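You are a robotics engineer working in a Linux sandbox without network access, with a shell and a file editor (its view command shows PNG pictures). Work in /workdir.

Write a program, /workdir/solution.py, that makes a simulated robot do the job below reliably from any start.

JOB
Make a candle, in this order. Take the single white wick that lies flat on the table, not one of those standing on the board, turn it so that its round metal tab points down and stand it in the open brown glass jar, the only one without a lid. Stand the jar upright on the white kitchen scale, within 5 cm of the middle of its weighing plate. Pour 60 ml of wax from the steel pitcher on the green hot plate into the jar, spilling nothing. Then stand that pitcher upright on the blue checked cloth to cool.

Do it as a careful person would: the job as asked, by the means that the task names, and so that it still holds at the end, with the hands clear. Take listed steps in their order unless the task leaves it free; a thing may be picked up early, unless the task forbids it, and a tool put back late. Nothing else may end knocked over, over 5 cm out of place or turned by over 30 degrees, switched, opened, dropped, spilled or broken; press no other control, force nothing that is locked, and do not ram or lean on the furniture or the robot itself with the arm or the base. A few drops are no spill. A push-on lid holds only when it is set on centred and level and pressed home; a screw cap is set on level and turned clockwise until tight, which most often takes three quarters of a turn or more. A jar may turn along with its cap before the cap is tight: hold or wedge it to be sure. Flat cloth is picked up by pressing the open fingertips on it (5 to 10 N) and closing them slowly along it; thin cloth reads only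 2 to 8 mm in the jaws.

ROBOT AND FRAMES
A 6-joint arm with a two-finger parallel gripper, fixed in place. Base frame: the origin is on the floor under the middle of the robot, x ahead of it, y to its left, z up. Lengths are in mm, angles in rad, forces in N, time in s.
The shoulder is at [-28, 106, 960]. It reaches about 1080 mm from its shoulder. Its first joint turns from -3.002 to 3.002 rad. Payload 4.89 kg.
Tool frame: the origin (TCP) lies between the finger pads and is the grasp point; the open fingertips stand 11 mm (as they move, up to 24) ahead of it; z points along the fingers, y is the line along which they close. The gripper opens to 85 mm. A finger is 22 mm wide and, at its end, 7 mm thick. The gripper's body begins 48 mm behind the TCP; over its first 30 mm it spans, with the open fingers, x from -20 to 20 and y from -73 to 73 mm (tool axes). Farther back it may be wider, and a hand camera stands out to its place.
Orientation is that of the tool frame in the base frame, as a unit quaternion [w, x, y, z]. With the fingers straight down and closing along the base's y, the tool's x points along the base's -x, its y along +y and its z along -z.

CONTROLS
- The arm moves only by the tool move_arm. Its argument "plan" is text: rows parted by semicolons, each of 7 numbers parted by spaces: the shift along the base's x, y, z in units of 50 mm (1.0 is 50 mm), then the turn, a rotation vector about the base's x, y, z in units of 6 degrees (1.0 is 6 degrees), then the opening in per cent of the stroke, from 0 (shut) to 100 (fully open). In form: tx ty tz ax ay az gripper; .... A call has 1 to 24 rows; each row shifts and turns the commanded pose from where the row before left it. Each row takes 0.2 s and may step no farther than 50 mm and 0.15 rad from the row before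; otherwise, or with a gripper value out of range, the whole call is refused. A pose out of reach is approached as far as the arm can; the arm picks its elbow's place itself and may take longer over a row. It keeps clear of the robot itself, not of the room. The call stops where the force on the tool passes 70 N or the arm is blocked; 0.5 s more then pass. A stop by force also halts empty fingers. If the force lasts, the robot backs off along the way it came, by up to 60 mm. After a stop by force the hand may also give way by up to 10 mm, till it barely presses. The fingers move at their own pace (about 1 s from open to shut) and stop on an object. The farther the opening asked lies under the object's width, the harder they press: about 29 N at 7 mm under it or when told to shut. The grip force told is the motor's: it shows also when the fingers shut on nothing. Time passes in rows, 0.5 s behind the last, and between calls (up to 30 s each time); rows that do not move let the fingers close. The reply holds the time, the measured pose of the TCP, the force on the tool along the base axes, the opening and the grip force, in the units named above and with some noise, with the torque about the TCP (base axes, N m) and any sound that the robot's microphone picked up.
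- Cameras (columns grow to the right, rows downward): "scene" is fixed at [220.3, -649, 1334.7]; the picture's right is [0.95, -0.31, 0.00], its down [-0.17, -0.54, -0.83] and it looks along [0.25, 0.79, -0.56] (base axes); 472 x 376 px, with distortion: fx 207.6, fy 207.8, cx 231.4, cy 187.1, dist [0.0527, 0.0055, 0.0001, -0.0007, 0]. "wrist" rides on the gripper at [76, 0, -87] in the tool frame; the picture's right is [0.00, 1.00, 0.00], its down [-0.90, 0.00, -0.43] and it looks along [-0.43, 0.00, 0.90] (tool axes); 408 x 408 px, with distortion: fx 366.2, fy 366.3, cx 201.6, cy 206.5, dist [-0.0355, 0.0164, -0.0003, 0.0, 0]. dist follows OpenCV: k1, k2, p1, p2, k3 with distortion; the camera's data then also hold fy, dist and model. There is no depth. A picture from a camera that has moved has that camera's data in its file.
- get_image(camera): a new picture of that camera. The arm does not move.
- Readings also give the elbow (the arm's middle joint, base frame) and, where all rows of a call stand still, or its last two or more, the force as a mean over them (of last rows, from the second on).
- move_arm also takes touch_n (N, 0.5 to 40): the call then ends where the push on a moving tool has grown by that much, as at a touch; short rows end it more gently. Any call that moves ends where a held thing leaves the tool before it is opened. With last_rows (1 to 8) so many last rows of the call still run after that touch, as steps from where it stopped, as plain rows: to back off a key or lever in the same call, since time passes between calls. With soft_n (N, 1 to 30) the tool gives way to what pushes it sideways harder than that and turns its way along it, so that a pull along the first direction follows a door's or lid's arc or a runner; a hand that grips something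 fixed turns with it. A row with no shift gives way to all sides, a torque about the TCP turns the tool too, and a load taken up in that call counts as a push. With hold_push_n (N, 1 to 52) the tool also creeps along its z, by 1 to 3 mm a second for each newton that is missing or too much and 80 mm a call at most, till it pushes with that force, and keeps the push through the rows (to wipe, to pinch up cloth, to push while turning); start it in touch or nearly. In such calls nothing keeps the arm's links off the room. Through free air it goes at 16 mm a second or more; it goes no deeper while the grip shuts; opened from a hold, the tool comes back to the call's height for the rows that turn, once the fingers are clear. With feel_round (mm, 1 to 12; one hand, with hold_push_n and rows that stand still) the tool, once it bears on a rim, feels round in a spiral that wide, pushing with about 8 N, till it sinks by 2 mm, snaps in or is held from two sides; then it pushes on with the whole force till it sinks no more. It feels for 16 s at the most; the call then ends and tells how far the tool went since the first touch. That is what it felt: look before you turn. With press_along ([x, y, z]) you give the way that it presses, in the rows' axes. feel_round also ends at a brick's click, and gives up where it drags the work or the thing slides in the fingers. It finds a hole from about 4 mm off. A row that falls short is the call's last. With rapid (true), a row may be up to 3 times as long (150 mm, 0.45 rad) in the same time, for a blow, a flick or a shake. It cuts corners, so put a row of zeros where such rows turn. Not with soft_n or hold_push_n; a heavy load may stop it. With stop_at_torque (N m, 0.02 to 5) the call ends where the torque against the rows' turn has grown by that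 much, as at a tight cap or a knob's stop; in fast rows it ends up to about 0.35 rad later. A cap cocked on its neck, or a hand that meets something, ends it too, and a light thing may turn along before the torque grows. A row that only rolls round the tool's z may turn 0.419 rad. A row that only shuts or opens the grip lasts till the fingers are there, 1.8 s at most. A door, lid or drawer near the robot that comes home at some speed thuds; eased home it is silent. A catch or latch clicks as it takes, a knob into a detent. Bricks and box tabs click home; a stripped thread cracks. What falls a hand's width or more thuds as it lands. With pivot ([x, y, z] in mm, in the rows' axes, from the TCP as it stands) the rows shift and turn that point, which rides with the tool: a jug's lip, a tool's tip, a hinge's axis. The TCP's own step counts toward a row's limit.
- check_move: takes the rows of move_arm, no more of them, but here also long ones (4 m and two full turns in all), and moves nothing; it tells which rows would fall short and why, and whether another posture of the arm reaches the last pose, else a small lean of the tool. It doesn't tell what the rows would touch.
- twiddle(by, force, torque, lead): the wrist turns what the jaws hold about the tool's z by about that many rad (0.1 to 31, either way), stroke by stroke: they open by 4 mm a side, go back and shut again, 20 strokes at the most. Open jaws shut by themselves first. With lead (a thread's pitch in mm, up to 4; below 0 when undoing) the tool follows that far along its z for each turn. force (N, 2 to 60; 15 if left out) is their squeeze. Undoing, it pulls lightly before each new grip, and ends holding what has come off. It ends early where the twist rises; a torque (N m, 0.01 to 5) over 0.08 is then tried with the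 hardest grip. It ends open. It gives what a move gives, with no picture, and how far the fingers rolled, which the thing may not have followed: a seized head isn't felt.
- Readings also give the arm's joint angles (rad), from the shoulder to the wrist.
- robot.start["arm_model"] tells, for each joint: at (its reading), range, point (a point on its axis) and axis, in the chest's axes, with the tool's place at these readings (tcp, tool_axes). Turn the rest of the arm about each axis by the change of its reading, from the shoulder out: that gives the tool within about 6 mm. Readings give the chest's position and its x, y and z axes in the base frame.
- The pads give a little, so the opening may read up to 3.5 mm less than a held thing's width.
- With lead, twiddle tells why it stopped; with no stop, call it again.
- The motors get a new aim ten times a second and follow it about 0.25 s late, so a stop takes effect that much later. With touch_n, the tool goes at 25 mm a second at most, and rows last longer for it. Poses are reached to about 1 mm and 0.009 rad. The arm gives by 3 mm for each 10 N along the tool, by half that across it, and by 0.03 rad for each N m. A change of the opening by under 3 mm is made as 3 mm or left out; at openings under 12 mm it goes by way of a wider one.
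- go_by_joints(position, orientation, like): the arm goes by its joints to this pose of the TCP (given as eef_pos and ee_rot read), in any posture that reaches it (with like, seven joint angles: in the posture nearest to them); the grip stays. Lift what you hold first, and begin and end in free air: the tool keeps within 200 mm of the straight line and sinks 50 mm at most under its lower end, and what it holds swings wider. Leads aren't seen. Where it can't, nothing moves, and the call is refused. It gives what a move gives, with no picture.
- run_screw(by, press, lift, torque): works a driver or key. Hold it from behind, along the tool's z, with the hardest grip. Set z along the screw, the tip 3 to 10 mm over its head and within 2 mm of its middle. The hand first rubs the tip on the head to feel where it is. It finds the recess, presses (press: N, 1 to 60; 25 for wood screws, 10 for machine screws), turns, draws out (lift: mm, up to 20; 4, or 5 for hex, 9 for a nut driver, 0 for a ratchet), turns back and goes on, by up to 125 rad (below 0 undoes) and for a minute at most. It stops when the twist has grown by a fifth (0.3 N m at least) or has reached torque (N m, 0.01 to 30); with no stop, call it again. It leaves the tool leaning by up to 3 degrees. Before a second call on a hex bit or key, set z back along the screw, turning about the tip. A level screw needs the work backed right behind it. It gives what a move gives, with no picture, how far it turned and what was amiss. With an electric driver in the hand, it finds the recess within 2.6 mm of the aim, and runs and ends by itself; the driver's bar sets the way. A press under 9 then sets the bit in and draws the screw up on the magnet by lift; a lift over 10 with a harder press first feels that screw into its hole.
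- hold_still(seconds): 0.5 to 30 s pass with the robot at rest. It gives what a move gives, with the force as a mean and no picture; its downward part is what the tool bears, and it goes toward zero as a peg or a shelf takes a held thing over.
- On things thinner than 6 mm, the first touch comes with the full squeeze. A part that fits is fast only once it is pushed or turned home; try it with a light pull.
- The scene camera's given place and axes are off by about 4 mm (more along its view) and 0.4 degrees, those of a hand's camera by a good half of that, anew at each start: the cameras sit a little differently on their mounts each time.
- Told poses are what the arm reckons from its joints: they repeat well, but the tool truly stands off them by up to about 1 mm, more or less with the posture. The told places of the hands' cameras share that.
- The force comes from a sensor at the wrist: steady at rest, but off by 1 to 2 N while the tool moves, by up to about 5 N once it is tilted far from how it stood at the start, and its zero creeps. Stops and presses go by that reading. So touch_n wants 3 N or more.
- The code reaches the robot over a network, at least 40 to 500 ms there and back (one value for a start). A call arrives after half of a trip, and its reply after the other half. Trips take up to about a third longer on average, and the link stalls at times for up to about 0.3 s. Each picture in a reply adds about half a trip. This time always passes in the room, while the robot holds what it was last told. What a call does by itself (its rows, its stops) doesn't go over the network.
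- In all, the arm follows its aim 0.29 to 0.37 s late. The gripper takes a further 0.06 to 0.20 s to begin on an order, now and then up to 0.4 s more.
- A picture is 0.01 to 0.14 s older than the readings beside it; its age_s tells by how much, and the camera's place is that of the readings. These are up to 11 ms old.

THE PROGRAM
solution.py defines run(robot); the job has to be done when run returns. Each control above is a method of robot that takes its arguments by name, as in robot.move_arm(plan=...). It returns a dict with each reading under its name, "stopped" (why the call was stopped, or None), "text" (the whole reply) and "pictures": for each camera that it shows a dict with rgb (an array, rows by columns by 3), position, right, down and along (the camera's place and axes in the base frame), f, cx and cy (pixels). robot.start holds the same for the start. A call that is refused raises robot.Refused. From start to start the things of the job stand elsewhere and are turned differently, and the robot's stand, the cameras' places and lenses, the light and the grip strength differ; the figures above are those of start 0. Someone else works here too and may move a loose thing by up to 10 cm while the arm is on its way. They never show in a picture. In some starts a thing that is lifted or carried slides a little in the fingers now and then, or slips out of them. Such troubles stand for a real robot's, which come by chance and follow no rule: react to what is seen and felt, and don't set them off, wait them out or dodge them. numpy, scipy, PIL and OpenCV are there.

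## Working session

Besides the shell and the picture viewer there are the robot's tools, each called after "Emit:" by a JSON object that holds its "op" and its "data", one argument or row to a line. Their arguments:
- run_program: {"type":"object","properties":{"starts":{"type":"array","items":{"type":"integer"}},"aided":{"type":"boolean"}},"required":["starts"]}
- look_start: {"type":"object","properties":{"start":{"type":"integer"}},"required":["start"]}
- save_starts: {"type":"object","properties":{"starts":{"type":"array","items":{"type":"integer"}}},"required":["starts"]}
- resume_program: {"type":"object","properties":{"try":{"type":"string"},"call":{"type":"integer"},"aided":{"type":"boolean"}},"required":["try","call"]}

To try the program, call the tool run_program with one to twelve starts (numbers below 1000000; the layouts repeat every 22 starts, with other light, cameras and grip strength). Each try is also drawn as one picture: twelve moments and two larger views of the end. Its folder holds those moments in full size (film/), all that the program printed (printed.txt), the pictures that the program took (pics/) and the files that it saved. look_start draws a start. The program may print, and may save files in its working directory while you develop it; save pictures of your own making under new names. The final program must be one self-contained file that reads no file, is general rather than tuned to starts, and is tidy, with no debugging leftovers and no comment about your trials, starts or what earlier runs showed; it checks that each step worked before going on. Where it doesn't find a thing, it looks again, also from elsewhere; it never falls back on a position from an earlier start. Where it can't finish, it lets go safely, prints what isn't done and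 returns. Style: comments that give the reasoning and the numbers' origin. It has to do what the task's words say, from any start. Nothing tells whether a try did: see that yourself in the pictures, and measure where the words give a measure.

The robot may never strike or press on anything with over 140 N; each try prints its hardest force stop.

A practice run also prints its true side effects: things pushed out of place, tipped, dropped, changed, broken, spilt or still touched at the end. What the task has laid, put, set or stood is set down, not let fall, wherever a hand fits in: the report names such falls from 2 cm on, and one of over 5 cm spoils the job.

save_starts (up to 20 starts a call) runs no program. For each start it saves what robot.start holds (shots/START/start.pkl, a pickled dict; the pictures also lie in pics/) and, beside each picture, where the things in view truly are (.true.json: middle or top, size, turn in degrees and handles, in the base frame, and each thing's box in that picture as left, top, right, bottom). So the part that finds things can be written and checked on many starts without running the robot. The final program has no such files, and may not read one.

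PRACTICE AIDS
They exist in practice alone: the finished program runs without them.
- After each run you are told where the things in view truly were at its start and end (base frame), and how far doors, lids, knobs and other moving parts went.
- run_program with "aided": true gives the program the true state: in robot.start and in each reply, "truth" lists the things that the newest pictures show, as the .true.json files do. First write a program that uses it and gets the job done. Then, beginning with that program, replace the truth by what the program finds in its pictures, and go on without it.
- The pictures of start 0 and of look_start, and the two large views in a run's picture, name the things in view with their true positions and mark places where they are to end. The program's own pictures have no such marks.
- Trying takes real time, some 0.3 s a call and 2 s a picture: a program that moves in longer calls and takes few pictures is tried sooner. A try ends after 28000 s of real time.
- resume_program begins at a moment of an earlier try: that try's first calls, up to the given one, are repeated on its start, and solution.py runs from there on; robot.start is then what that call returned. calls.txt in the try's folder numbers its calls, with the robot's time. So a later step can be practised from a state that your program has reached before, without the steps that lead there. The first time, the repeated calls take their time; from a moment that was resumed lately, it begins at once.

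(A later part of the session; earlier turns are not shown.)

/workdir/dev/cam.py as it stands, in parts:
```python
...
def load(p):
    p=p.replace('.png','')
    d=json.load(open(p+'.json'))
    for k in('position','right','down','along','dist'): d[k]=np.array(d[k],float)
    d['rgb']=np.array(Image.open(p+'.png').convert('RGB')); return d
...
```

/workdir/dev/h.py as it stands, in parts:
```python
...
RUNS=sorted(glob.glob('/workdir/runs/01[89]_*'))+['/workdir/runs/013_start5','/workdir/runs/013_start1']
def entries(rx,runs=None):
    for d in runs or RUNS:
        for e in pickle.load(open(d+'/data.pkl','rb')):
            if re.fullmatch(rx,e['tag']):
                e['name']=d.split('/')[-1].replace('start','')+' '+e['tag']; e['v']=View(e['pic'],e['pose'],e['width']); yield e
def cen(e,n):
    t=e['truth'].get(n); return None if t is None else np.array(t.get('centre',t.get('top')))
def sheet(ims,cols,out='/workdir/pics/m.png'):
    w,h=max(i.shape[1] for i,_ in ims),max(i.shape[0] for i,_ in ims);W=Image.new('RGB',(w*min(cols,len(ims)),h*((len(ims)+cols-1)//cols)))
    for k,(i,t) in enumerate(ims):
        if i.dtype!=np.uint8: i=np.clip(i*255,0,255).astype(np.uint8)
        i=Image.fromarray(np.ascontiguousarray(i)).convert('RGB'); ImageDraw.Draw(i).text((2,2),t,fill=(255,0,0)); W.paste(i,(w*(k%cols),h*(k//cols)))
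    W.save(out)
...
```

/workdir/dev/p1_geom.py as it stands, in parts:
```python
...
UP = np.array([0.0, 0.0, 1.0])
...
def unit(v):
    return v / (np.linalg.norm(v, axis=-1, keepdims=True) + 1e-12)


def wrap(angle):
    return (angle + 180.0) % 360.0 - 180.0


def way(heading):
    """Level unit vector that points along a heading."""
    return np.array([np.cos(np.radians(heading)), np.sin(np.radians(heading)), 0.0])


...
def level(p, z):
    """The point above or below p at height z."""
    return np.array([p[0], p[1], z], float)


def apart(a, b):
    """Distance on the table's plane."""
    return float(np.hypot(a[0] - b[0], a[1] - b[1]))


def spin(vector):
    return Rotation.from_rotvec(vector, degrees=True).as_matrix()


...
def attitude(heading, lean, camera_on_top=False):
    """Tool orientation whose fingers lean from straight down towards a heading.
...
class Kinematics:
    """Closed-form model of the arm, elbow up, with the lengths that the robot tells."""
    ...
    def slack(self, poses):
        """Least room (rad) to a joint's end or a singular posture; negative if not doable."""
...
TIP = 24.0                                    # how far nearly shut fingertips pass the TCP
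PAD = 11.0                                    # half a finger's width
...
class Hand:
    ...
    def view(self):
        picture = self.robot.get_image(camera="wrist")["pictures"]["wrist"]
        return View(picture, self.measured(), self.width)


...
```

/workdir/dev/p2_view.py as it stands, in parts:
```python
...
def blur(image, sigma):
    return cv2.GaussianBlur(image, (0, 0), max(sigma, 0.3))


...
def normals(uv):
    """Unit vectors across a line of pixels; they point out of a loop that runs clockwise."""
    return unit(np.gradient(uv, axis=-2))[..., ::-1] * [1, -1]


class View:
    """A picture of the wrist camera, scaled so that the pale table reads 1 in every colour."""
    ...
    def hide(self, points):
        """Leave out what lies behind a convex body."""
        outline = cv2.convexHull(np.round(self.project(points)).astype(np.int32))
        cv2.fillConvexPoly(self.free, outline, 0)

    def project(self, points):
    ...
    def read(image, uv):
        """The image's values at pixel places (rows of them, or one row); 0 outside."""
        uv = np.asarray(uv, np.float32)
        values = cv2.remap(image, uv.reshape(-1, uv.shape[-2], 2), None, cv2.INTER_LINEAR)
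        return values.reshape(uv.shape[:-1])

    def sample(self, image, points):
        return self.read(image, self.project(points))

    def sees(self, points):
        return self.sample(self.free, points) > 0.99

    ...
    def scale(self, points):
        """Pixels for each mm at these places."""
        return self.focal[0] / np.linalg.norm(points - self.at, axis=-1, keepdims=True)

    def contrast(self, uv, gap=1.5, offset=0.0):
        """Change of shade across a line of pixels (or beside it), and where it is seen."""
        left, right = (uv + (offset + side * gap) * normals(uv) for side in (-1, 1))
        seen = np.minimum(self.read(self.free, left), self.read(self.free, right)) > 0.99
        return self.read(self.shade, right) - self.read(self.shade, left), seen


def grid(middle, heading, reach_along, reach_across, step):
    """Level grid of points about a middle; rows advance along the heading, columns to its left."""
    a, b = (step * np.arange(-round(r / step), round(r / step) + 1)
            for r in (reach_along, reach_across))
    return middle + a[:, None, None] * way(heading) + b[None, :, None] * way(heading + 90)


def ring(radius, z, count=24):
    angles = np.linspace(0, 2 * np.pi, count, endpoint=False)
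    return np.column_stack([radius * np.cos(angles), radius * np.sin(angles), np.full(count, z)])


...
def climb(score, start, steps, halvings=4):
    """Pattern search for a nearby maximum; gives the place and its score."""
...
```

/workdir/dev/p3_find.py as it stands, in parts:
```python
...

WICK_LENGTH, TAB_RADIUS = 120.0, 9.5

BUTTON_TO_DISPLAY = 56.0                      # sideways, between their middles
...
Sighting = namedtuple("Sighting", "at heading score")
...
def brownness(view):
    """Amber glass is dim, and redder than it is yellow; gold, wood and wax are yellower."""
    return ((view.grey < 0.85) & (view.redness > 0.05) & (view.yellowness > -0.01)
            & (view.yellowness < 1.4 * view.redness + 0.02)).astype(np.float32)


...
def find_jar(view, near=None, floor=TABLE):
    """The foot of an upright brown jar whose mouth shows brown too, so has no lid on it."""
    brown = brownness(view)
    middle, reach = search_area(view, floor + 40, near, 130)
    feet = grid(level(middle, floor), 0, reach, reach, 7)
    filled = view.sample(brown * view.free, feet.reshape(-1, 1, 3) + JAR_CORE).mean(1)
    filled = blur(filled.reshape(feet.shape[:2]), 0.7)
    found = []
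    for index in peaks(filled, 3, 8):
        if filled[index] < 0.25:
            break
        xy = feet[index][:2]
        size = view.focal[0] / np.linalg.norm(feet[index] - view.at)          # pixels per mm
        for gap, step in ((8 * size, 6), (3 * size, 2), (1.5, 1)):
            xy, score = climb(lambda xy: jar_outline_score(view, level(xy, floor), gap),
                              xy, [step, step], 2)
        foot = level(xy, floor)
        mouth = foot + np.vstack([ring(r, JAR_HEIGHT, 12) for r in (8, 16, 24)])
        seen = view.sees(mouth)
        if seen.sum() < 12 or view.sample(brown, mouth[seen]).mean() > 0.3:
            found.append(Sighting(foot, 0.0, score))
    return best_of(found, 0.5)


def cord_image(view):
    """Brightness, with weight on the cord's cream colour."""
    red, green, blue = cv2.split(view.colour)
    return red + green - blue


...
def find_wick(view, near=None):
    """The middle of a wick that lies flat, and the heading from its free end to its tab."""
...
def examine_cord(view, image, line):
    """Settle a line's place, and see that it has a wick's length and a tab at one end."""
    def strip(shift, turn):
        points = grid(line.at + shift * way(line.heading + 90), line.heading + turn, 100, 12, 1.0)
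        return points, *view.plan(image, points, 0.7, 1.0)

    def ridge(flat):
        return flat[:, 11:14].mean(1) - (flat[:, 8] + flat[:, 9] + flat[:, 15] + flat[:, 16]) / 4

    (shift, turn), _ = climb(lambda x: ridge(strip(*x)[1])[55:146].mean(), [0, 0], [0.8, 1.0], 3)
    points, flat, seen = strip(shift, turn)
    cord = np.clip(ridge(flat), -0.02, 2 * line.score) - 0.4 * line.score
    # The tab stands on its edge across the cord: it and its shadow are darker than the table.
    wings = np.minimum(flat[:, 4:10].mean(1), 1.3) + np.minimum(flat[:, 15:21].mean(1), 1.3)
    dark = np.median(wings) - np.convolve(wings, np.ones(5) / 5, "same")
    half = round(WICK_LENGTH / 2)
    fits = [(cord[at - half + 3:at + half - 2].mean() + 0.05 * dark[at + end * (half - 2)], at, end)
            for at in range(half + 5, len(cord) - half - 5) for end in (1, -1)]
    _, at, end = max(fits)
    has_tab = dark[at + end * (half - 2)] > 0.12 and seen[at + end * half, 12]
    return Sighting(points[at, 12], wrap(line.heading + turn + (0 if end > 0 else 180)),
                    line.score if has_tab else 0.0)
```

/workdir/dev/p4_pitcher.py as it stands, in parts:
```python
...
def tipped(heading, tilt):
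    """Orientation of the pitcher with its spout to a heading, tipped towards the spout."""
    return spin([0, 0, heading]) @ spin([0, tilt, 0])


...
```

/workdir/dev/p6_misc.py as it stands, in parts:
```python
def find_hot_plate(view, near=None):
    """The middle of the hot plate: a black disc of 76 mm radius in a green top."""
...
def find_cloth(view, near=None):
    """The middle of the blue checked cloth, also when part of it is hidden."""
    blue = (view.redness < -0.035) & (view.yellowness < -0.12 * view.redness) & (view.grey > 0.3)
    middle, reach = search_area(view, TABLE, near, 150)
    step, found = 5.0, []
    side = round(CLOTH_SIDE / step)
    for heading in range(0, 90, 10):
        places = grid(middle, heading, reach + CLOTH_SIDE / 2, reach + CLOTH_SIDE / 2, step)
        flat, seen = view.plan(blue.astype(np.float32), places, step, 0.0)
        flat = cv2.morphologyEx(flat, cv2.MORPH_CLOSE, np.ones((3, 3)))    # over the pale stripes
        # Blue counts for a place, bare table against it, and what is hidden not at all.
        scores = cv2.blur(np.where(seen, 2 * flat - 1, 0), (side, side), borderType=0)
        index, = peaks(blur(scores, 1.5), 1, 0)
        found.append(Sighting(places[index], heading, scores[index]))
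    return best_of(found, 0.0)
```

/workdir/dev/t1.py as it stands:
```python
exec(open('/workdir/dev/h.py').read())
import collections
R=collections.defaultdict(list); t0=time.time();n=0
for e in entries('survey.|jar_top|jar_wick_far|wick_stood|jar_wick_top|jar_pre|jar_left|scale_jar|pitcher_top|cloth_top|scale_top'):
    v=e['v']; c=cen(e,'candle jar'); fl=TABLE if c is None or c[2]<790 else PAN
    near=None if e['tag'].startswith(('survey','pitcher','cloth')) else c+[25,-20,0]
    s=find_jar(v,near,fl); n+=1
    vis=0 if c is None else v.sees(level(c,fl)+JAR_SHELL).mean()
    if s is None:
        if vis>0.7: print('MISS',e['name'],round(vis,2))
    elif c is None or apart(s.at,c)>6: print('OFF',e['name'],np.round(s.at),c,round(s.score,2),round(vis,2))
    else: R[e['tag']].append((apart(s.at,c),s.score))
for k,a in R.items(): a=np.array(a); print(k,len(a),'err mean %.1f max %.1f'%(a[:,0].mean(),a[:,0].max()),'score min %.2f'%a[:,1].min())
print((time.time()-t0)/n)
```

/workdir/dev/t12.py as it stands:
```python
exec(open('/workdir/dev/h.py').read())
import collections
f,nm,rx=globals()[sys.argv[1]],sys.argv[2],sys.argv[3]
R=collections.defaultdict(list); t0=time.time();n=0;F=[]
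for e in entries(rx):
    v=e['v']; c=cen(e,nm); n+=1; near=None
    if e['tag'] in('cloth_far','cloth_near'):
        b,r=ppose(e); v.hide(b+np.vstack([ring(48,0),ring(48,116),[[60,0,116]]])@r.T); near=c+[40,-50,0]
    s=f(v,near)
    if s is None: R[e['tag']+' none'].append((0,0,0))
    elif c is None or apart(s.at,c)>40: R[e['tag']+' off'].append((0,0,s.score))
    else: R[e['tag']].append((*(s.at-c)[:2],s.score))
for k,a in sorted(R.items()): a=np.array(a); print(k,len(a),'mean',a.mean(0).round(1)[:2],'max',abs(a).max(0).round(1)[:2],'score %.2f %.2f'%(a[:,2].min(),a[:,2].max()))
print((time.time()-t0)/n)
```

```bash
cd /workdir; cat > dev/t13.py <<'E'
exec(open('/workdir/dev/h.py').read())
for e in entries('survey0'):
    v=e['v']; c=cen(e,'cleaning cloth'); g=grid(c,0,100,100,3)
    f=lambda im:np.percentile(v.sample(im,g),[20,50,80]).round(2)
    fl=lambda im:np.median(im[20:200,2:20]).round(2)
    print(e['name'][:7],f(v.grey),f(v.redness),f(v.yellowness),'floor',fl(v.grey),fl(v.redness),fl(v.yellowness))
for e in entries('survey1'):
    s=find_hot_plate(e['v']); c=cen(e,'hot plate')
    if c is None or apart(s.at,c)>20: print(e['name'],s.at.round(),c)
E
python dev/t13.py
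```

```text
018_1 s [0.61 0.64 0.76] [-0.22 -0.17 -0.12] [-0.15 -0.12 -0.09] floor 0.28 -0.03 -0.04
018_2 s [0.62 0.66 0.77] [-0.21 -0.16 -0.12] [-0.14 -0.11 -0.09] floor 0.29 -0.02 -0.03
018_3 s [0.59 0.64 0.73] [-0.21 -0.16 -0.12] [-0.15 -0.12 -0.09] floor 0.28 -0.03 -0.04
018_5 s [0.59 0.62 0.74] [-0.22 -0.17 -0.12] [-0.15 -0.12 -0.09] floor 0.27 -0.03 -0.04
019_10  [0.61 0.65 0.76] [-0.21 -0.16 -0.12] [-0.15 -0.12 -0.09] floor 0.28 -0.03 -0.04
019_12  [0.6  0.64 0.75] [-0.21 -0.16 -0.12] [-0.15 -0.12 -0.09] floor 0.27 -0.03 -0.04
019_13  [0.6  0.64 0.75] [-0.22 -0.16 -0.12] [-0.15 -0.12 -0.09] floor 0.28 -0.03 -0.04
019_14  [0.93 0.96 1.  ] [-0.16 -0.09 -0.03] [-0.02 -0.   -0.  ] floor 0.48 0.01 0.03
019_15  [0.6  0.63 0.74] [-0.22 -0.17 -0.12] [-0.16 -0.13 -0.1 ] floor 0.27 -0.03 -0.04
019_2 s [0.62 0.66 0.77] [-0.21 -0.16 -0.12] [-0.14 -0.11 -0.09] floor 0.29 -0.02 -0.03
019_4 s [0.62 0.65 0.76] [-0.21 -0.16 -0.12] [-0.15 -0.12 -0.1 ] floor 0.27 -0.03 -0.04
019_7 s [0.6  0.64 0.76] [-0.22 -0.17 -0.12] [-0.15 -0.12 -0.09] floor 0.27 -0.02 -0.04
019_8 s [0.62 0.66 0.77] [-0.22 -0.16 -0.12] [-0.14 -0.11 -0.09] floor 0.27 -0.03 -0.04
019_9 s [0.6  0.64 0.73] [-0.22 -0.16 -0.12] [-0.15 -0.12 -0.09] floor 0.26 -0.04 -0.04
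013_5 s [0.59 0.62 0.74] [-0.22 -0.17 -0.12] [-0.15 -0.12 -0.09] floor 0.27 -0.03 -0.04
013_1 s [0.61 0.64 0.76] [-0.22 -0.17 -0.12] [-0.15 -0.12 -0.09] floor 0.28 -0.03 -0.04
019_10 survey1 [1054.   53.  814.] None
019_15 survey1 [1016.  112.  814.] None
019_4 survey1 [1063.   98.  814.] None
019_8 survey1 [1076.   68.  814.] None
```

```bash
cd /workdir; sed -i 's/blue = (view.redness < -0.035) & (view.yellowness < -0.12 \* view.redness) & (view.grey > 0.3)/blue = (view.redness < -0.05) \& (view.yellowness < -0.12 * view.redness) \& (view.grey > 0.45)/' dev/p6_misc.py; python dev/t12.py find_cloth 'cleaning cloth' 'survey.|cloth_top|cloth_far|cloth_near'; cat > dev/t14.py <<'E'
exec(open('/workdir/dev/h.py').read())
ims=[]
for e in entries('survey4|wick_top|wick_pre|wick_grip|wick_held|jar_wick_far|jar_wick_above|jar_wick_top',['/workdir/runs/019_start14']):
    a=e['pic']['rgb'].astype(np.float32); ims.append((np.clip((a-195)/60,0,1),e['name']))
ims.append((np.array(Image.open(glob.glob('/workdir/shots/14/pics/*scene.png')[0]).convert('RGB')),'scene14'))
ims.append((np.array(Image.open(glob.glob('/workdir/shots/31/pics/*wrist.png')[0]).convert('RGB')),'31'))
sheet(ims,4)
E
python dev/t14.py
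```

```text
cloth_far 9 mean [5. 5.] max [10. 10.] score 0.13 0.34
cloth_far off 1 mean [0. 0.] max [0. 0.] score 0.40 0.40
cloth_near 10 mean [2.  4.5] max [10. 10.] score 0.08 0.20
cloth_top 8 mean [2.9 2.3] max [6. 5.] score 0.52 0.55
survey0 16 mean [3.9 1.7] max [9.5 7.3] score 0.76 0.96
survey1 16 mean [-2.3  2.6] max [6.5 9.3] score 0.05 0.41
survey2 off 16 mean [0. 0.] max [0. 0.] score 0.00 0.02
survey3 off 16 mean [0. 0.] max [0. 0.] score 0.00 0.00
survey4 3 mean [ 9.2 -7. ] max [27.   9.6] score 0.03 0.04
survey4 off 13 mean [0. 0.] max [0. 0.] score 0.00 0.06
0.05898365488758794
```

View /workdir/pics/m.png

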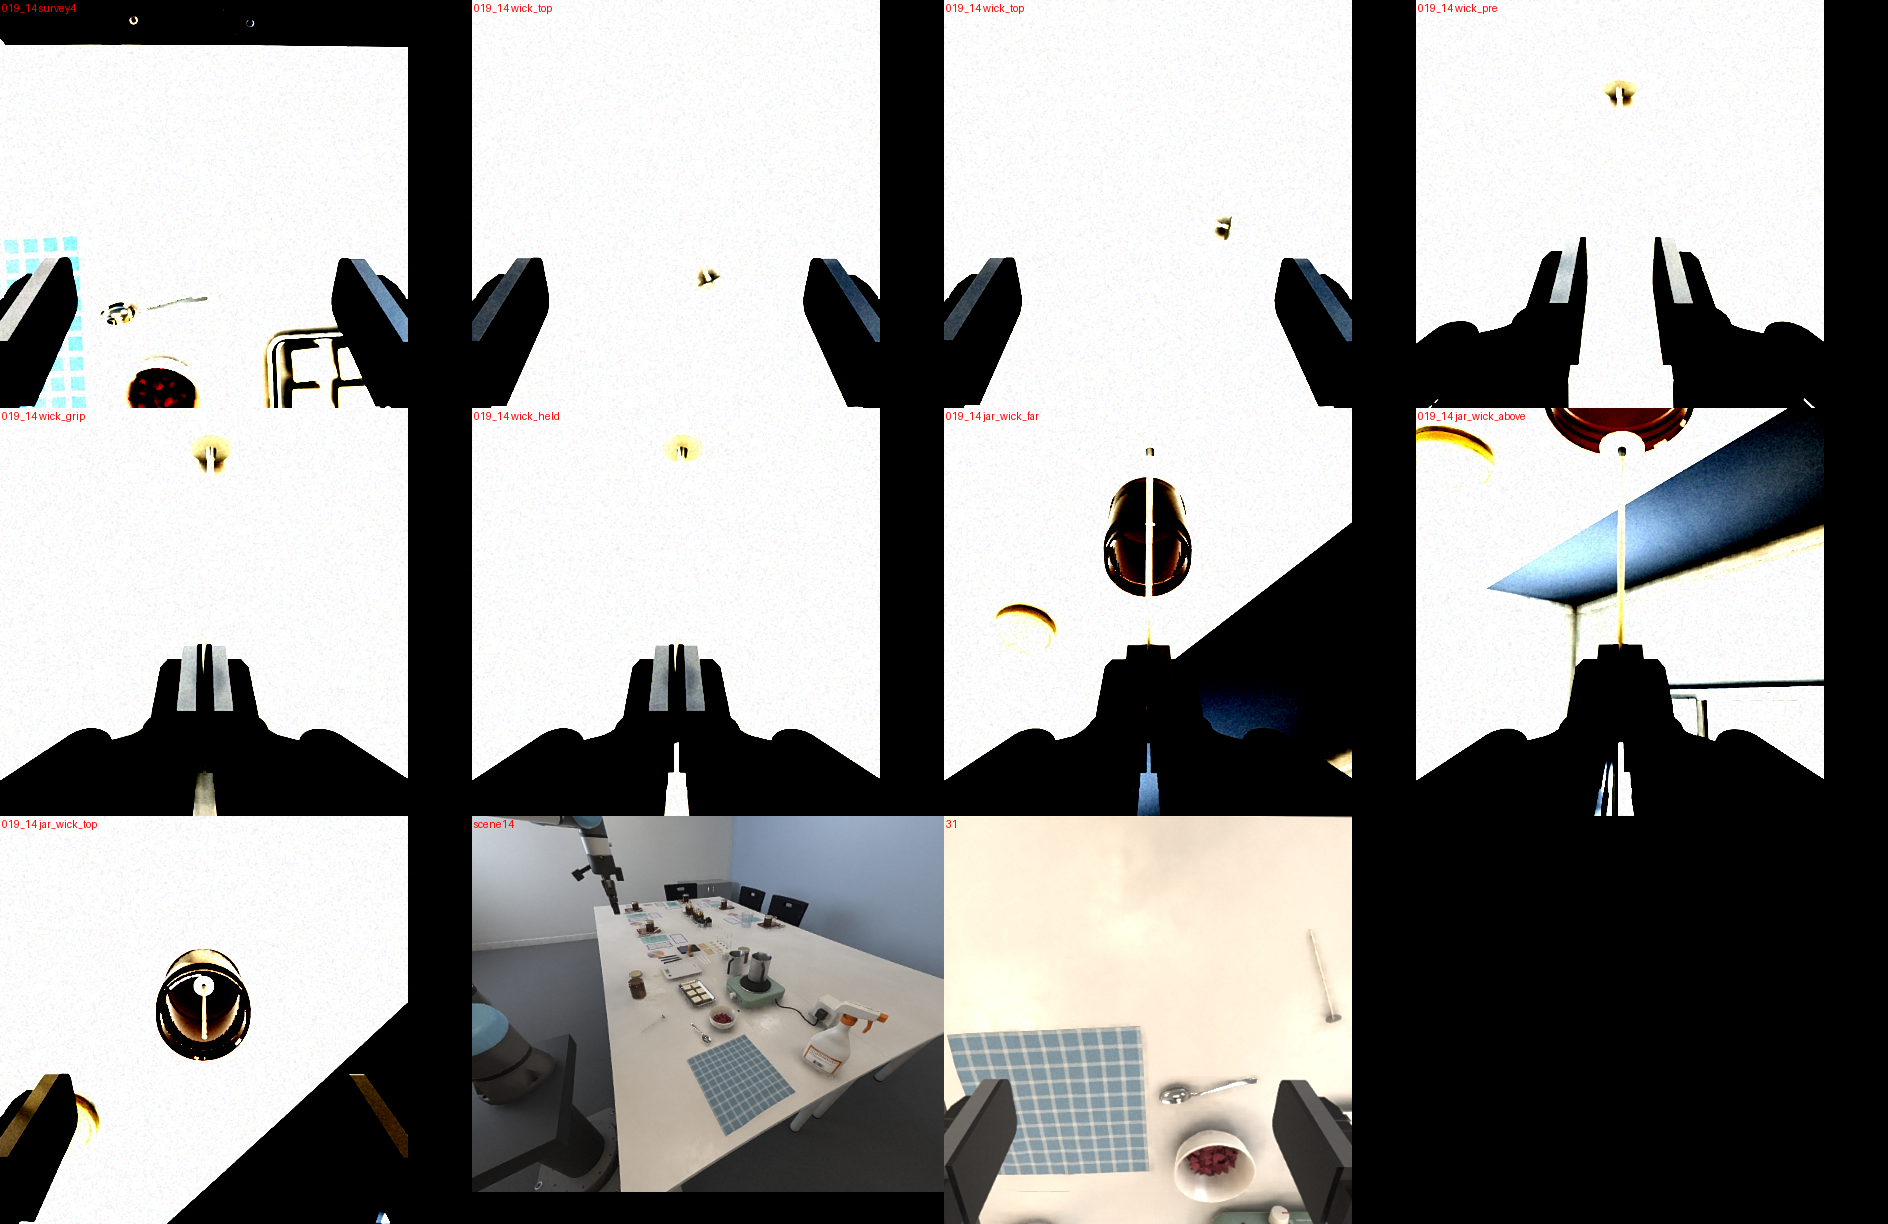

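```bash
cd /workdir; python - <<'E'
s=open('dev/p3_find.py').read()
s=s.replace('''    has_tab = dark[at + end * (half - 2)] > 0.12 and seen[at + end * half, 12]
''','''    has_tab = dark[at + end * (half - 2)] > 0.12 and seen[at + end * half, 12]
    body = slice(at - half + 15, at + half - 15)
    cream = view.sample(view.yellowness, points[body])
    global DBG
    DBG.append((points[at,12], line.score, has_tab, np.median(wings[body])/2, np.percentile(wings[body],90)-np.percentile(wings[body],10), (cream[:,11:14].mean()-cream[:,[3,4,20,21]].mean()), np.abs(cream[:,[3,4,20,21]]).mean(), ridge(flat)[body].std()/max(ridge(flat)[body].mean(),1e-3), dark[at + end * (half - 2)], np.abs(flat[body,:6].mean()-flat[body,-6:].mean())))
''')
open('/tmp/p3_dbg.py','w').write(s)
E
cat > dev/t15.py <<'E'
exec(open('/workdir/dev/h.py').read())
exec(open('/tmp/p3_dbg.py').read())
out=[]
for e in entries('survey.|wick_top|wick_pre|wick_pre0',RUNS[int(sys.argv[1])::2]):
    v=e['v']; c=cen(e,'waxed wick'); DBG=[]
    find_wick(v,None if e['tag'].startswith('survey') else c+[15,-10,0])
    if c is None: c=np.zeros(3)
    out+=[(e['name'],apart(d[0],c),*d) for d in DBG]
pickle.dump(out,open('/tmp/w%s.pkl'%sys.argv[1],'wb'))
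E
export OMP_NUM_THREADS=1; time (python dev/t15.py 0 & python dev/t15.py 1; wait); python - <<'E'
import pickle,numpy as np
o=pickle.load(open('/tmp/w0.pkl','rb'))+pickle.load(open('/tmp/w1.pkl','rb'))
np.set_printoptions(linewidth=150,suppress=True,precision=3)
T=np.array([x[3:] for x in o if x[1]<6 and x[4]],float); F=[x for x in o if x[1]>25 and x[4] and x[3]>0.015]
print('score tab wings spread cream abscream uneven dark asym'); print(len(T)); print(np.percentile(T,[0,5,50,95,100],axis=0))
A=np.array([x[3:] for x in F],float); print(len(A)); print(np.percentile(A,[0,5,50,95,100],axis=0))
for x in F:
    if x[5]>0.85 and x[6]<0.35 and x[7]>0.01 : print(x[0],x[2].round(),np.array(x[3:],float))
E
```

```text
score tab wings spread cream abscream uneven dark asym
153
[[0.016 1.    0.778 0.054 0.021 0.003 0.087 0.248 0.   ]
 [0.024 1.    0.809 0.066 0.023 0.004 0.152 0.351 0.001]
 [0.072 1.    0.88  0.188 0.038 0.007 0.315 0.562 0.025]
 [0.147 1.    0.91  0.555 0.048 0.013 0.656 0.68  0.057]
 [0.207 1.    0.936 0.6   0.05  0.016 1.083 0.739 0.074]]
132
[[ 0.015  1.     0.596  0.039 -0.037  0.001  0.073  0.12   0.001]
 [ 0.016  1.     0.717  0.064 -0.014  0.004  0.194  0.134  0.002]
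 [ 0.023  1.     0.901  0.216  0.004  0.033  0.708  0.539  0.06 ]
 [ 0.052  1.     1.051  0.707  0.053  0.09   1.501  1.186  0.642]
 [ 0.151  1.     1.165  1.338  0.063  0.102  2.228  1.528  0.707]]
018_1 survey0 [ 944. -350.  745.] [0.023 1.    0.91  0.263 0.043 0.036 0.983 0.388 0.041]
018_1 survey0 [ 949. -351.  745.] [0.02  1.    0.913 0.236 0.04  0.036 1.041 0.548 0.043]
018_3 survey0 [ 999. -349.  745.] [0.021 1.    0.941 0.186 0.042 0.03  0.837 0.601 0.063]
018_3 survey0 [1022. -403.  745.] [0.018 1.    0.859 0.213 0.043 0.035 0.797 1.215 0.027]
019_10 survey0 [1045. -350.  745.] [0.033 1.    0.904 0.219 0.063 0.035 0.766 0.574 0.054]
019_10 survey0 [1045. -350.  745.] [0.016 1.    0.9   0.21  0.062 0.035 0.753 0.57  0.055]
019_10 survey2 [972. 531. 745.] [0.021 1.    1.05  0.107 0.011 0.006 0.53  0.12  0.009]
019_13 survey0 [ 997. -406.  745.] [0.025 1.    0.892 0.198 0.053 0.036 0.891 0.639 0.046]
019_13 survey0 [ 998. -406.  745.] [0.02  1.    0.892 0.196 0.052 0.036 0.9   0.642 0.046]
019_15 survey2 [967. 549. 745.] [0.016 1.    0.966 0.081 0.012 0.013 0.45  0.134 0.014]
019_15 survey3 [469. 101. 745.] [0.022 1.    0.947 0.211 0.023 0.012 0.472 0.136 0.026]
019_4 survey0 [1052. -292.  745.] [0.025 1.    0.897 0.194 0.059 0.032 0.637 0.63  0.045]
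019_8 survey0 [1058. -348.  745.] [0.036 1.    0.918 0.201 0.056 0.036 0.68  0.58  0.043]
019_8 survey0 [1057. -348.  745.] [0.019 1.    0.921 0.209 0.054 0.037 0.678 0.584 0.043]
013_5 survey0 [ 945. -405.  745.] [0.022 1.    0.917 0.209 0.046 0.037 0.983 0.565 0.068]
013_5 survey0 [ 947. -405.  745.] [0.016 1.    0.92  0.194 0.046 0.036 0.999 0.632 0.066]
013_5 survey2 [1073.  536.  745.] [0.033 1.    1.158 0.201 0.015 0.102 0.876 0.723 0.021]
018_2 survey0 [ 998. -409.  745.] [0.02  1.    0.908 0.221 0.053 0.032 0.824 0.549 0.047]
018_5 survey0 [ 945. -405.  745.] [0.022 1.    0.917 0.209 0.046 0.037 0.983 0.565 0.068]
018_5 survey0 [ 947. -405.  745.] [0.016 1.    0.92  0.194 0.046 0.036 0.999 0.632 0.066]
018_5 survey2 [1073.  536.  745.] [0.033 1.    1.158 0.201 0.015 0.102 0.876 0.723 0.021]
019_12 survey0 [ 995. -351.  745.] [0.029 1.    0.955 0.203 0.051 0.039 0.948 0.638 0.074]
019_12 survey0 [ 995. -351.  745.] [0.017 1.    0.956 0.206 0.052 0.039 0.952 0.639 0.073]
019_12 survey2 [1118.  584.  745.] [0.032 1.    1.165 0.182 0.015 0.09  0.904 0.753 0.018]
019_14 survey2 [707. 138. 745.] [0.021 1.    0.963 0.057 0.013 0.036 0.492 0.4   0.011]
019_2 survey0 [ 998. -409.  745.] [0.025 1.    0.91  0.223 0.049 0.034 0.809 0.568 0.046]
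019_2 survey0 [ 996. -409.  745.] [0.022 1.    0.909 0.23  0.053 0.033 0.796 0.558 0.046]
019_2 survey0 [ 997. -409.  745.] [0.019 1.    0.911 0.227 0.052 0.033 0.788 0.576 0.046]
019_7 survey0 [1002. -345.  745.] [0.029 1.    0.899 0.197 0.047 0.041 0.952 0.523 0.046]
019_7 survey0 [1003. -345.  745.] [0.022 1.    0.901 0.198 0.049 0.04  0.959 0.525 0.046]
019_9 survey0 [ 999. -401.  745.] [0.02  1.    0.899 0.213 0.042 0.028 0.735 0.59  0.049]
013_1 survey0 [ 944. -350.  745.] [0.023 1.    0.901 0.28  0.043 0.034 0.984 0.363 0.044]
real	4m15.891s
user	7m23.802s
sys	0m55.103s
```

```bash
cd /workdir; python - <<'E'
s=open('dev/p3_find.py').read()
s=s.replace('''    has_tab = dark[at + end * (half - 2)] > 0.12 and seen[at + end * half, 12]
    return Sighting(points[at, 12], wrap(line.heading + turn + (0 if end > 0 else 180)),
                    line.score if has_tab else 0.0)''','''    has_tab = dark[at + end * (half - 2)] > 0.2 and seen[at + end * half, 12]
    # Waxed cotton is a little yellower than the table, and only bare table lies beside it.
    tint = view.sample(view.yellowness, points[at - half + 15:at + half - 15])
    beside = tint[:, [3, 4, 20, 21]]
    is_cord = tint[:, 11:14].mean() - beside.mean() > 0.015 and np.abs(beside).mean() < 0.023
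    return Sighting(points[at, 12], wrap(line.heading + turn + (0 if end > 0 else 180)),
                    line.score if has_tab and is_cord else 0.0)''')
s=s.replace('''    """Amber glass is dim, and redder than it is yellow; gold, wood and wax are yellower."""
    return ((view.grey < 0.85) & (view.redness > 0.05) & (view.yellowness > -0.01)
''','''    """Amber glass is dim and mildly red; petals are redder, and gold, wood and wax yellower."""
    return ((view.grey < 0.85) & (abs(view.redness - 0.3) < 0.25) & (view.yellowness > -0.01)
''')
s=s.replace('''        seen = view.sees(mouth)
        if seen.sum() < 12 or view.sample(brown, mouth[seen]).mean() > 0.3:
''','''        if view.sample(brown * view.free, mouth).mean() > 0.3:
''')
s+='''

def find_held_tab(view, grip, slant):
    """How the held wick points: its angle from the tool's z to its x, or None if it is gone.

    It can only turn in the plane between the jaws, about the grip (given in the tool frame).
    """
    p, rot = view.tool

    def score(x):
        along = spin([0, x[0], 0])
        uv = view.project(p + (grip + [0, x[1], 0] + ring(TAB_RADIUS, WICK_HELD, 32) @ along.T) @ rot.T)
        change, seen = view.contrast(uv)
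        return (np.tanh(np.abs(change) / 0.15) * seen).mean()

    x = max(([slant + turn, aside] for turn in np.arange(-25, 15, 0.75) for aside in range(-6, 7)), key=score)
    x, value = climb(score, x, [0.4, 0.5], 2)
    return x, value


def find_standing_wick(view, jar):
    """The place of the tab on the jar's floor, with the cord's lean as its heading."""
    image = blur(np.log(cord_image(view) + 0.1), 0.7)
    lengths = np.linspace(10, WICK_LENGTH + 14, 32)[:, None]

    def scores(feet, leans):
        line = feet[..., None, :] + lengths * unit(leans + UP)[..., None, :]
        uv = view.project(line)
        aside = 3.0 * view.scale(line) * normals(uv)
        ridge = np.tanh((view.read(image, uv) - np.maximum(view.read(image, uv + aside), view.read(image, uv - aside))) / 0.15)
        return ridge[..., :28].mean(-1) - 0.2 * np.maximum(ridge[..., 29:], 0).mean(-1)

    feet = grid(jar + 4 * UP, 0, 20, 20, 2.0).reshape(-1, 3)
    best = (-1, None)
    for lean in grid(np.zeros(3), 0, 0.6, 0.6, 0.04).reshape(-1, 3):
        s = scores(feet, lean)
        if s.max() > best[0]: best = (s.max(), [*feet[s.argmax()][:2], *lean[:2]])
    return best
'''
s=s.replace("WICK_LENGTH, TAB_RADIUS = 120.0, 9.5","WICK_LENGTH, TAB_RADIUS = 120.0, 9.5\nWICK_HELD = 102.0")
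open('dev/p3_find.py','w').write(s)
E
cat > dev/t16.py <<'E'
exec(open('/workdir/dev/h.py').read())
last=None
for e in entries('wick_held|jar_wick_far|jar_wick_above'):
    v=e['v']; t=e['truth']['waxed wick']; p,R=e['pose']; nm=e['name'].split()[0]
    if nm!=last: print('\n'+nm,end=': '); last=nm
    c=R.T@(cen(e,'waxed wick')-p)-[-9.5,0,22.3]
    x,s=find_held_tab(v,np.array([-9.5,0,22.3]),52)
    print('[true %.0f L%.0f | %.1f %.1f %.2f]'%(np.degrees(np.arctan2(c[0],c[2])),np.linalg.norm(c),*x,s),end=' ')
print()
t0=time.time()
for e in entries('jar_wick_top|scale_jar|jar_top'):
    v=e['v']; j=cen(e,'candle jar'); j=level(j,758 if e['tag']=='scale_jar' else 740)
    s,x=find_standing_wick(v,j); w=cen(e,'waxed wick'); x=np.array(x)
    print(e['name'],'%.2f'%s,(x[:2]-w[:2]).round(1) if e['tag']!='jar_top' else '',x[2:].round(2),end=' | ' if e['tag']!='scale_jar' else '\n')
print(time.time()-t0)
E
python dev/t16.py; python dev/t1.py | tail -20
```

```text
018_1: [true 53 L41 | 50.8 -1.0 0.91] [true 51 L43 | 50.8 0.5 0.95] [true 52 L43 | 51.5 0.5 0.97] 
018_2: [true 52 L42 | 51.2 2.2 0.94] [true 52 L42 | 50.2 2.8 0.95] [true 52 L42 | 50.5 1.5 0.71] 
018_3: [true 52 L43 | 50.8 1.8 0.93] [true 52 L43 | 50.2 1.0 0.95] [true 52 L43 | 50.5 0.8 0.88] 
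018_5: [true 52 L43 | 50.8 0.0 0.95] [true 52 L42 | 51.8 0.0 0.95] [true 52 L42 | 51.2 0.0 0.79] 
019_10: [true 52 L43 | 54.8 -1.5 0.88] [true 52 L42 | 56.2 -1.8 0.89] [true 52 L42 | 57.2 -1.5 0.74] 
019_12: [true 53 L42 | 53.0 5.5 0.93] [true 52 L42 | 37.7 -5.5 0.70] [true 52 L41 | 54.0 1.8 0.87] 
019_13: [true 54 L42 | 50.8 -0.8 0.95] [true 50 L42 | 48.5 0.0 0.95] [true 49 L42 | 48.0 -0.2 0.79] 
019_14: [true 52 L42 | 52.1 -2.8 0.14] [true 52 L42 | 29.8 -5.2 0.65] [true 53 L42 | 56.1 1.2 0.60] 
019_15: [true 52 L42 | 51.4 -0.2 0.93] [true 52 L42 | 32.8 6.0 0.74] [true 51 L42 | 50.0 -1.8 0.86] 
019_2: [true 53 L42 | 51.4 0.0 0.93] [true 52 L43 | 50.2 0.2 0.96] [true 52 L42 | 50.2 -0.2 0.82] 
019_4: [true 52 L41 | 52.7 0.8 0.92] [true 53 L42 | 51.8 -1.5 0.91] [true 52 L41 | 52.0 -1.5 0.88] 
019_7: [true 52 L42 | 53.6 5.2 0.92] [true 53 L43 | 54.4 4.5 0.95] [true 52 L43 | 54.8 4.5 0.92] 
019_8: [true 49 L42 | 49.0 0.8 0.89] [true 45 L43 | 43.3 0.8 0.85] [true 44 L43 | 43.3 0.8 0.74] 
019_9: [true 52 L42 | 52.1 0.5 0.95] [true 52 L41 | 51.6 1.5 0.95] [true 51 L42 | 51.9 2.2 0.84] 
013_5: [true 52 L43 | 51.0 -1.0 0.95] [true 52 L43 | 51.6 0.0 0.95] [true 52 L43 | 51.0 0.0 0.78] 
013_1: [true 52 L42 | 50.8 -0.8 0.92] [true 53 L43 | 52.0 0.2 0.95] [true 51 L45 | 53.6 0.2 0.97] 
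018_1 jar_top 0.21  [-0.   -0.08] | 018_1 jar_wick_top 0.99 [-7.  6.] [ 0.04 -0.04] | 018_1 scale_jar 0.99 [ 0. 19.] [-0.36  0.  ]
018_2 jar_top 0.47  [-0.04 -0.04] | 018_2 jar_wick_top 0.99 [ 10. -16.] [-0.08  0.12] | 018_2 scale_jar 1.00 [11. -3.] [-0.08  0.  ]
018_3 jar_top 0.47  [-0.04 -0.04] | 018_3 jar_wick_top 0.99 [-7. 14.] [-0.24  0.04] | 018_3 scale_jar 0.99 [-2. 12.] [-0.36  0.04]
018_5 jar_top 0.28  [0. 0.] | 018_5 jar_wick_top 0.98 [-15.   8.] [-0.08  0.24] | 018_5 scale_jar 1.00 [6. 2.] [-0.04  0.  ]
019_10 jar_top 0.23  [0. 0.] | 019_10 jar_wick_top 1.00 [23. -3.] [-0.44  0.  ] | 019_12 jar_top 0.29  [-0.04 -0.08] | 019_12 jar_wick_top 1.00 [-2. 12.] [ 0.04 -0.12] | 019_12 scale_jar 1.00 [14. -3.] [-0.12  0.  ]
019_13 jar_top 0.15  [-0.   -0.08] | 019_13 jar_wick_top 0.99 [ 14. -10.] [-0.12  0.08] | 019_13 scale_jar 0.99 [-11.  12.] [-0.28  0.08]
019_14 jar_top 0.13  [-0.   -0.08] | 019_14 jar_wick_top 0.98 [ 15. -12.] [-0.   -0.24] | 019_14 scale_jar 0.99 [ -2. -18.] [-0.32  0.  ]
019_15 jar_top 0.25  [0.12 0.  ] | 019_15 jar_wick_top 1.00 [-4. 10.] [ 0.04 -0.08] | 019_2 jar_top 0.53  [-0.04  0.  ] | 019_2 jar_wick_top 0.98 [ 16. -22.] [-0.28  0.36] | 019_2 scale_jar 0.99 [-3.  3.] [-0.32  0.12]
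019_4 jar_top 0.16  [-0.04  0.  ] | 019_4 jar_wick_top 0.99 [-17.   4.] [-0.2  -0.12] | 019_7 jar_top 0.35  [-0.04  0.08] | 019_7 jar_wick_top 0.97 [-7.  3.] [ 0.04 -0.04] | 019_7 scale_jar 1.00 [7. 2.] [-0.04  0.  ]
019_8 jar_top 0.33  [-0.2  0. ] | 019_8 jar_wick_top 1.00 [10. -5.] [-0.04  0.04] | 019_9 jar_top 0.22  [-0.12  0.  ] | 019_9 jar_wick_top 0.99 [-17. -17.] [-0.2   0.24] | 019_9 scale_jar 1.00 [8. 2.] [-0.04  0.  ]
013_5 jar_top 0.28  [-0.   -0.04] | 013_5 jar_wick_top 0.97 [-13.  11.] [-0.12  0.2 ] | 013_5 scale_jar 1.00 [9. 1.] [-0.08  0.  ]
013_1 jar_top 0.22  [ 0.04 -0.04] | 013_1 jar_wick_top 0.99 [14. -7.] [ 0.12 -0.2 ] | 013_1 scale_jar 1.00 [-4. 13.] [-0.28  0.08]
91.50772094726562
OFF 019_12 survey4 [528. 184. 740.] [526. 174. 783.] 0.63 0.85
OFF 019_12 wick_stood [529. 168. 740.] [526. 174. 783.] 0.71 0.98
OFF 019_13 survey0 [ 771. -111.  740.] [536. 268. 783.] 0.59 0.0
MISS 019_14 wick_stood 0.98
MISS 019_14 jar_pre 1.0
MISS 019_14 jar_left 1.0
OFF 019_2 survey0 [ 774. -113.  740.] [616.  84. 783.] 0.59 0.0
OFF 019_2 jar_left [794. 384. 758.] [784. 383. 801.] 0.7 1.0
OFF 019_8 wick_stood [550. 232. 740.] [544. 235. 783.] 0.74 0.92
survey3 13 err mean 2.8 max 4.7 score min 0.74
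jar_top 16 err mean 2.5 max 5.1 score min 0.90
jar_wick_far 15 err mean 2.3 max 5.3 score min 0.61
wick_stood 12 err mean 2.5 max 6.0 score min 0.78
jar_wick_top 16 err mean 2.3 max 5.4 score min 0.64
jar_pre 11 err mean 2.8 max 5.6 score min 0.61
jar_left 10 err mean 3.6 max 5.9 score min 0.67
scale_jar 12 err mean 2.1 max 3.4 score min 0.58
survey4 3 err mean 3.4 max 3.9 score min 0.86
survey2 3 err mean 2.3 max 3.0 score min 0.84
0.06147953683296136p3_find:165: RuntimeWarning: invalid value encountered in log
```

```bash
cd /workdir; cat > dev/t17.py <<'E'
exec(open('/workdir/dev/h.py').read())
print([ (e['name'][:6],e['width']) for e in entries('pinch_held|handle_grip')])
e=next(entries('pour40')); pic=dict(e['pic']); st=pickle.load(open('/workdir/shots/0/start.pkl','rb')); K=Kinematics(st)
p0,R0=e['pose']; camp=R0.T@(np.array(pic['position'])-p0); cama=np.array([pic['right'],pic['down'],pic['along']])@R0
R=attitude(0,68,True); G=np.array([-44.5-(R@[PAD,0,TIP])[0],0,92.5]); hp,hr=R.T@(-G),R.T
print(G)
BODY=np.vstack([ring(46,0),ring(46,116),[[58,0,116]]])
def test(H,off,al):
    J=np.array([off[0],off[1],843.5]); lip=J-way(H)*15+UP*np.interp(al,[20,30,35,48],[36,24,20,13])
    r=tipped(H,al); b=lip-r@LIP; Rt=r@hr.T; p=b-Rt@hp
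    a=cama@Rt.T; pic.update(position=p+Rt@camp,right=a[0],down=a[1],along=a[2]); v=View(pic,(p,Rt),11); v.hide(b+BODY@r.T)
    dt=cv2.distanceTransform(v.free.astype(np.uint8),cv2.DIST_L2,3)
    pts=grid(np.array([-104.,0,758]),0,11,27,3).reshape(-1,3)
    sl=min(K.slack([(p+[x,y,0],Rt)]) for x in (728,828) for y in (390,490))
    return v.sample(dt,pts).min(),sl
for off in [(0,0),(15,0),(25,0),(20,15),(20,-15),(10,20)]:
    print(off,' | '.join('%d: %s s%.2f'%(H,[int(test(H,off,al)[0]) for al in (48,58,68)],min(test(H,off,al)[1] for al in (28,48,68))) for H in (55,65,75,85,95)))
E
python dev/t17.py
```

```text
[('018_1 ', 5.3), ('018_1 ', 6.0), ('018_1 ', 12.8), ('018_3 ', 12.7), ('018_5 ', 6.0), ('018_5 ', 12.9), ('019_12', 6.4), ('019_12', 6.4), ('019_12', 12.8), ('019_13', 6.0), ('019_13', 6.0), ('019_13', 12.8), ('019_14', 6.0), ('019_14', 12.9), ('019_2 ', 6.4), ('019_2 ', 6.0), ('019_2 ', 6.4), ('019_2 ', 12.8), ('019_7 ', 5.9), ('019_7 ', 12.8), ('019_9 ', 5.9), ('019_9 ', 12.9), ('013_5 ', 12.9)]
[-70.87308504   0.          92.5       ]
(0, 0) 55: [0, 0, 0] s0.45 | 65: [0, 0, 0] s0.52 | 75: [0, 0, 0] s0.45 | 85: [0, 5, 0] s0.35 | 95: [10, 0, 0] s0.21
(15, 0) 55: [0, 0, 0] s0.46 | 65: [0, 0, 0] s0.42 | 75: [8, 3, 10] s0.33 | 85: [15, 18, 0] s0.20 | 95: [17, 0, 0] s-0.13
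(25, 0) 55: [0, 0, 0] s0.41 | 65: [12, 3, 0] s0.34 | 75: [12, 10, 5] s0.23 | 85: [11, 6, 0] s0.04 | 95: [13, 0, 0] s-1.00
(20, 15) 55: [0, 0, 0] s0.38 | 65: [3, 0, 0] s0.31 | 75: [14, 5, 1] s0.20 | 85: [20, 16, 11] s-0.03 | 95: [18, 10, 0] s-1.00
(20, -15) 55: [0, 0, 0] s0.48 | 65: [9, 2, 6] s0.44 | 75: [12, 8, 1] s0.35 | 85: [15, 0, 0] s0.23 | 95: [0, 0, 0] s-0.00
(10, 20) 55: [0, 0, 0] s0.43 | 65: [0, 0, 0] s0.37 | 75: [1, 0, 0] s0.27 | 85: [7, 3, 10] s0.12 | 95: [16, 18, 0] s-1.00
```

```bash
cd /workdir; cat >> dev/t17.py <<'E'
print()
def test(H,off,al,short=15):
    J=np.array([off[0],off[1],843.5]); lip=J-way(H)*short+UP*np.interp(al,[20,30,35,48],[36,24,20,13])
    r=tipped(H,al); b=lip-r@LIP; Rt=r@hr.T; p=b-Rt@hp
    pts=grid(np.array([-103.,0,758]),0,9,26,2).reshape(-1,3)
    q=P0+(pts-p)@Rt@RR.T
    return V.sample(DT,q).min(),min(K.slack([(p+[x,y,0],Rt)]) for x in (728,828) for y in (390,490))
for lean,z in ((68,92.5),(72,91),(64,93)):
    R=attitude(0,lean,True); G=np.array([-44.5-(R@[PAD,0,TIP])[0],0,z]); hp,hr=R.T@(-G),R.T
    P0,RR=G,R; a=cama@R.T; pic.update(position=G+R@camp,right=a[0],down=a[1],along=a[2]); V=View(pic,(G,R),12.8); V.hide(BODY); DT=cv2.distanceTransform(V.free.astype(np.uint8),cv2.DIST_L2,3)
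    print('lean',lean)
    for oy in (-25,-12,0,12,25):
        o=[]
        for ox in (-10,0,10,20,30):
            c=[(min(t[0] for t in T),H,min(t[1] for t in T)) for H in range(50,111,3) for T in [[test(H,(ox,oy),al) for al in (52,60,68)]] if min(t[1] for t in T)>0.1]
            m=max(c); o.append('%2d@%d s%.2f'%m)
        print(oy,' | '.join(o))
E
python dev/t17.py | tail -19
```

```text
(20, -15) 55: [0, 0, 0] s0.48 | 65: [9, 2, 6] s0.44 | 75: [12, 8, 1] s0.35 | 85: [15, 0, 0] s0.23 | 95: [0, 0, 0] s-0.00
(10, 20) 55: [0, 0, 0] s0.43 | 65: [0, 0, 0] s0.37 | 75: [1, 0, 0] s0.27 | 85: [7, 3, 10] s0.12 | 95: [16, 18, 0] s-1.00

lean 68
-25  0@110 s0.20 |  0@107 s0.12 |  6@68 s0.52 |  9@65 s0.48 |  8@56 s0.46
-12  0@110 s0.10 |  0@101 s0.17 |  5@74 s0.43 | 13@71 s0.38 |  9@62 s0.37
0  0@104 s0.16 |  0@98 s0.15 |  7@80 s0.32 | 16@77 s0.26 | 12@68 s0.26
12  0@101 s0.13 |  0@89 s0.23 |  8@86 s0.16 | 15@80 s0.14 |  9@71 s0.15
25  0@95 s0.16 |  0@89 s0.14 |  3@83 s0.12 |  0@74 s0.14 |  0@65 s0.13
lean 72
-25  0@110 s0.22 |  0@74 s0.63 |  9@74 s0.58 | 13@68 s0.57 | 11@59 s0.57
-12  0@110 s0.14 |  0@104 s0.17 | 10@80 s0.48 | 16@77 s0.44 | 12@65 s0.49
0  0@107 s0.15 |  2@89 s0.39 | 11@86 s0.35 | 19@83 s0.31 | 15@71 s0.38
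12  0@104 s0.14 |  4@92 s0.29 | 13@89 s0.25 | 22@86 s0.19 | 16@77 s0.25
25  0@101 s0.13 |  6@95 s0.15 | 11@89 s0.17 | 13@83 s0.17 | 17@77 s0.17
lean 64
-25  0@110 s0.17 |  0@104 s0.13 |  0@95 s0.14 |  5@62 s0.36 |  4@56 s0.31
-12  0@107 s0.12 |  0@98 s0.14 |  0@89 s0.14 |  8@68 s0.26 |  6@62 s0.20
0  0@101 s0.14 |  0@92 s0.14 |  0@83 s0.14 |  7@74 s0.12 |  0@62 s0.11Traceback (most recent call last):
  File "/workdir/dev/t17.py", line 33, in <module>
    m=max(c); o.append('%2d@%d s%.2f'%m)
ValueError: max() iterable argument is empty
```

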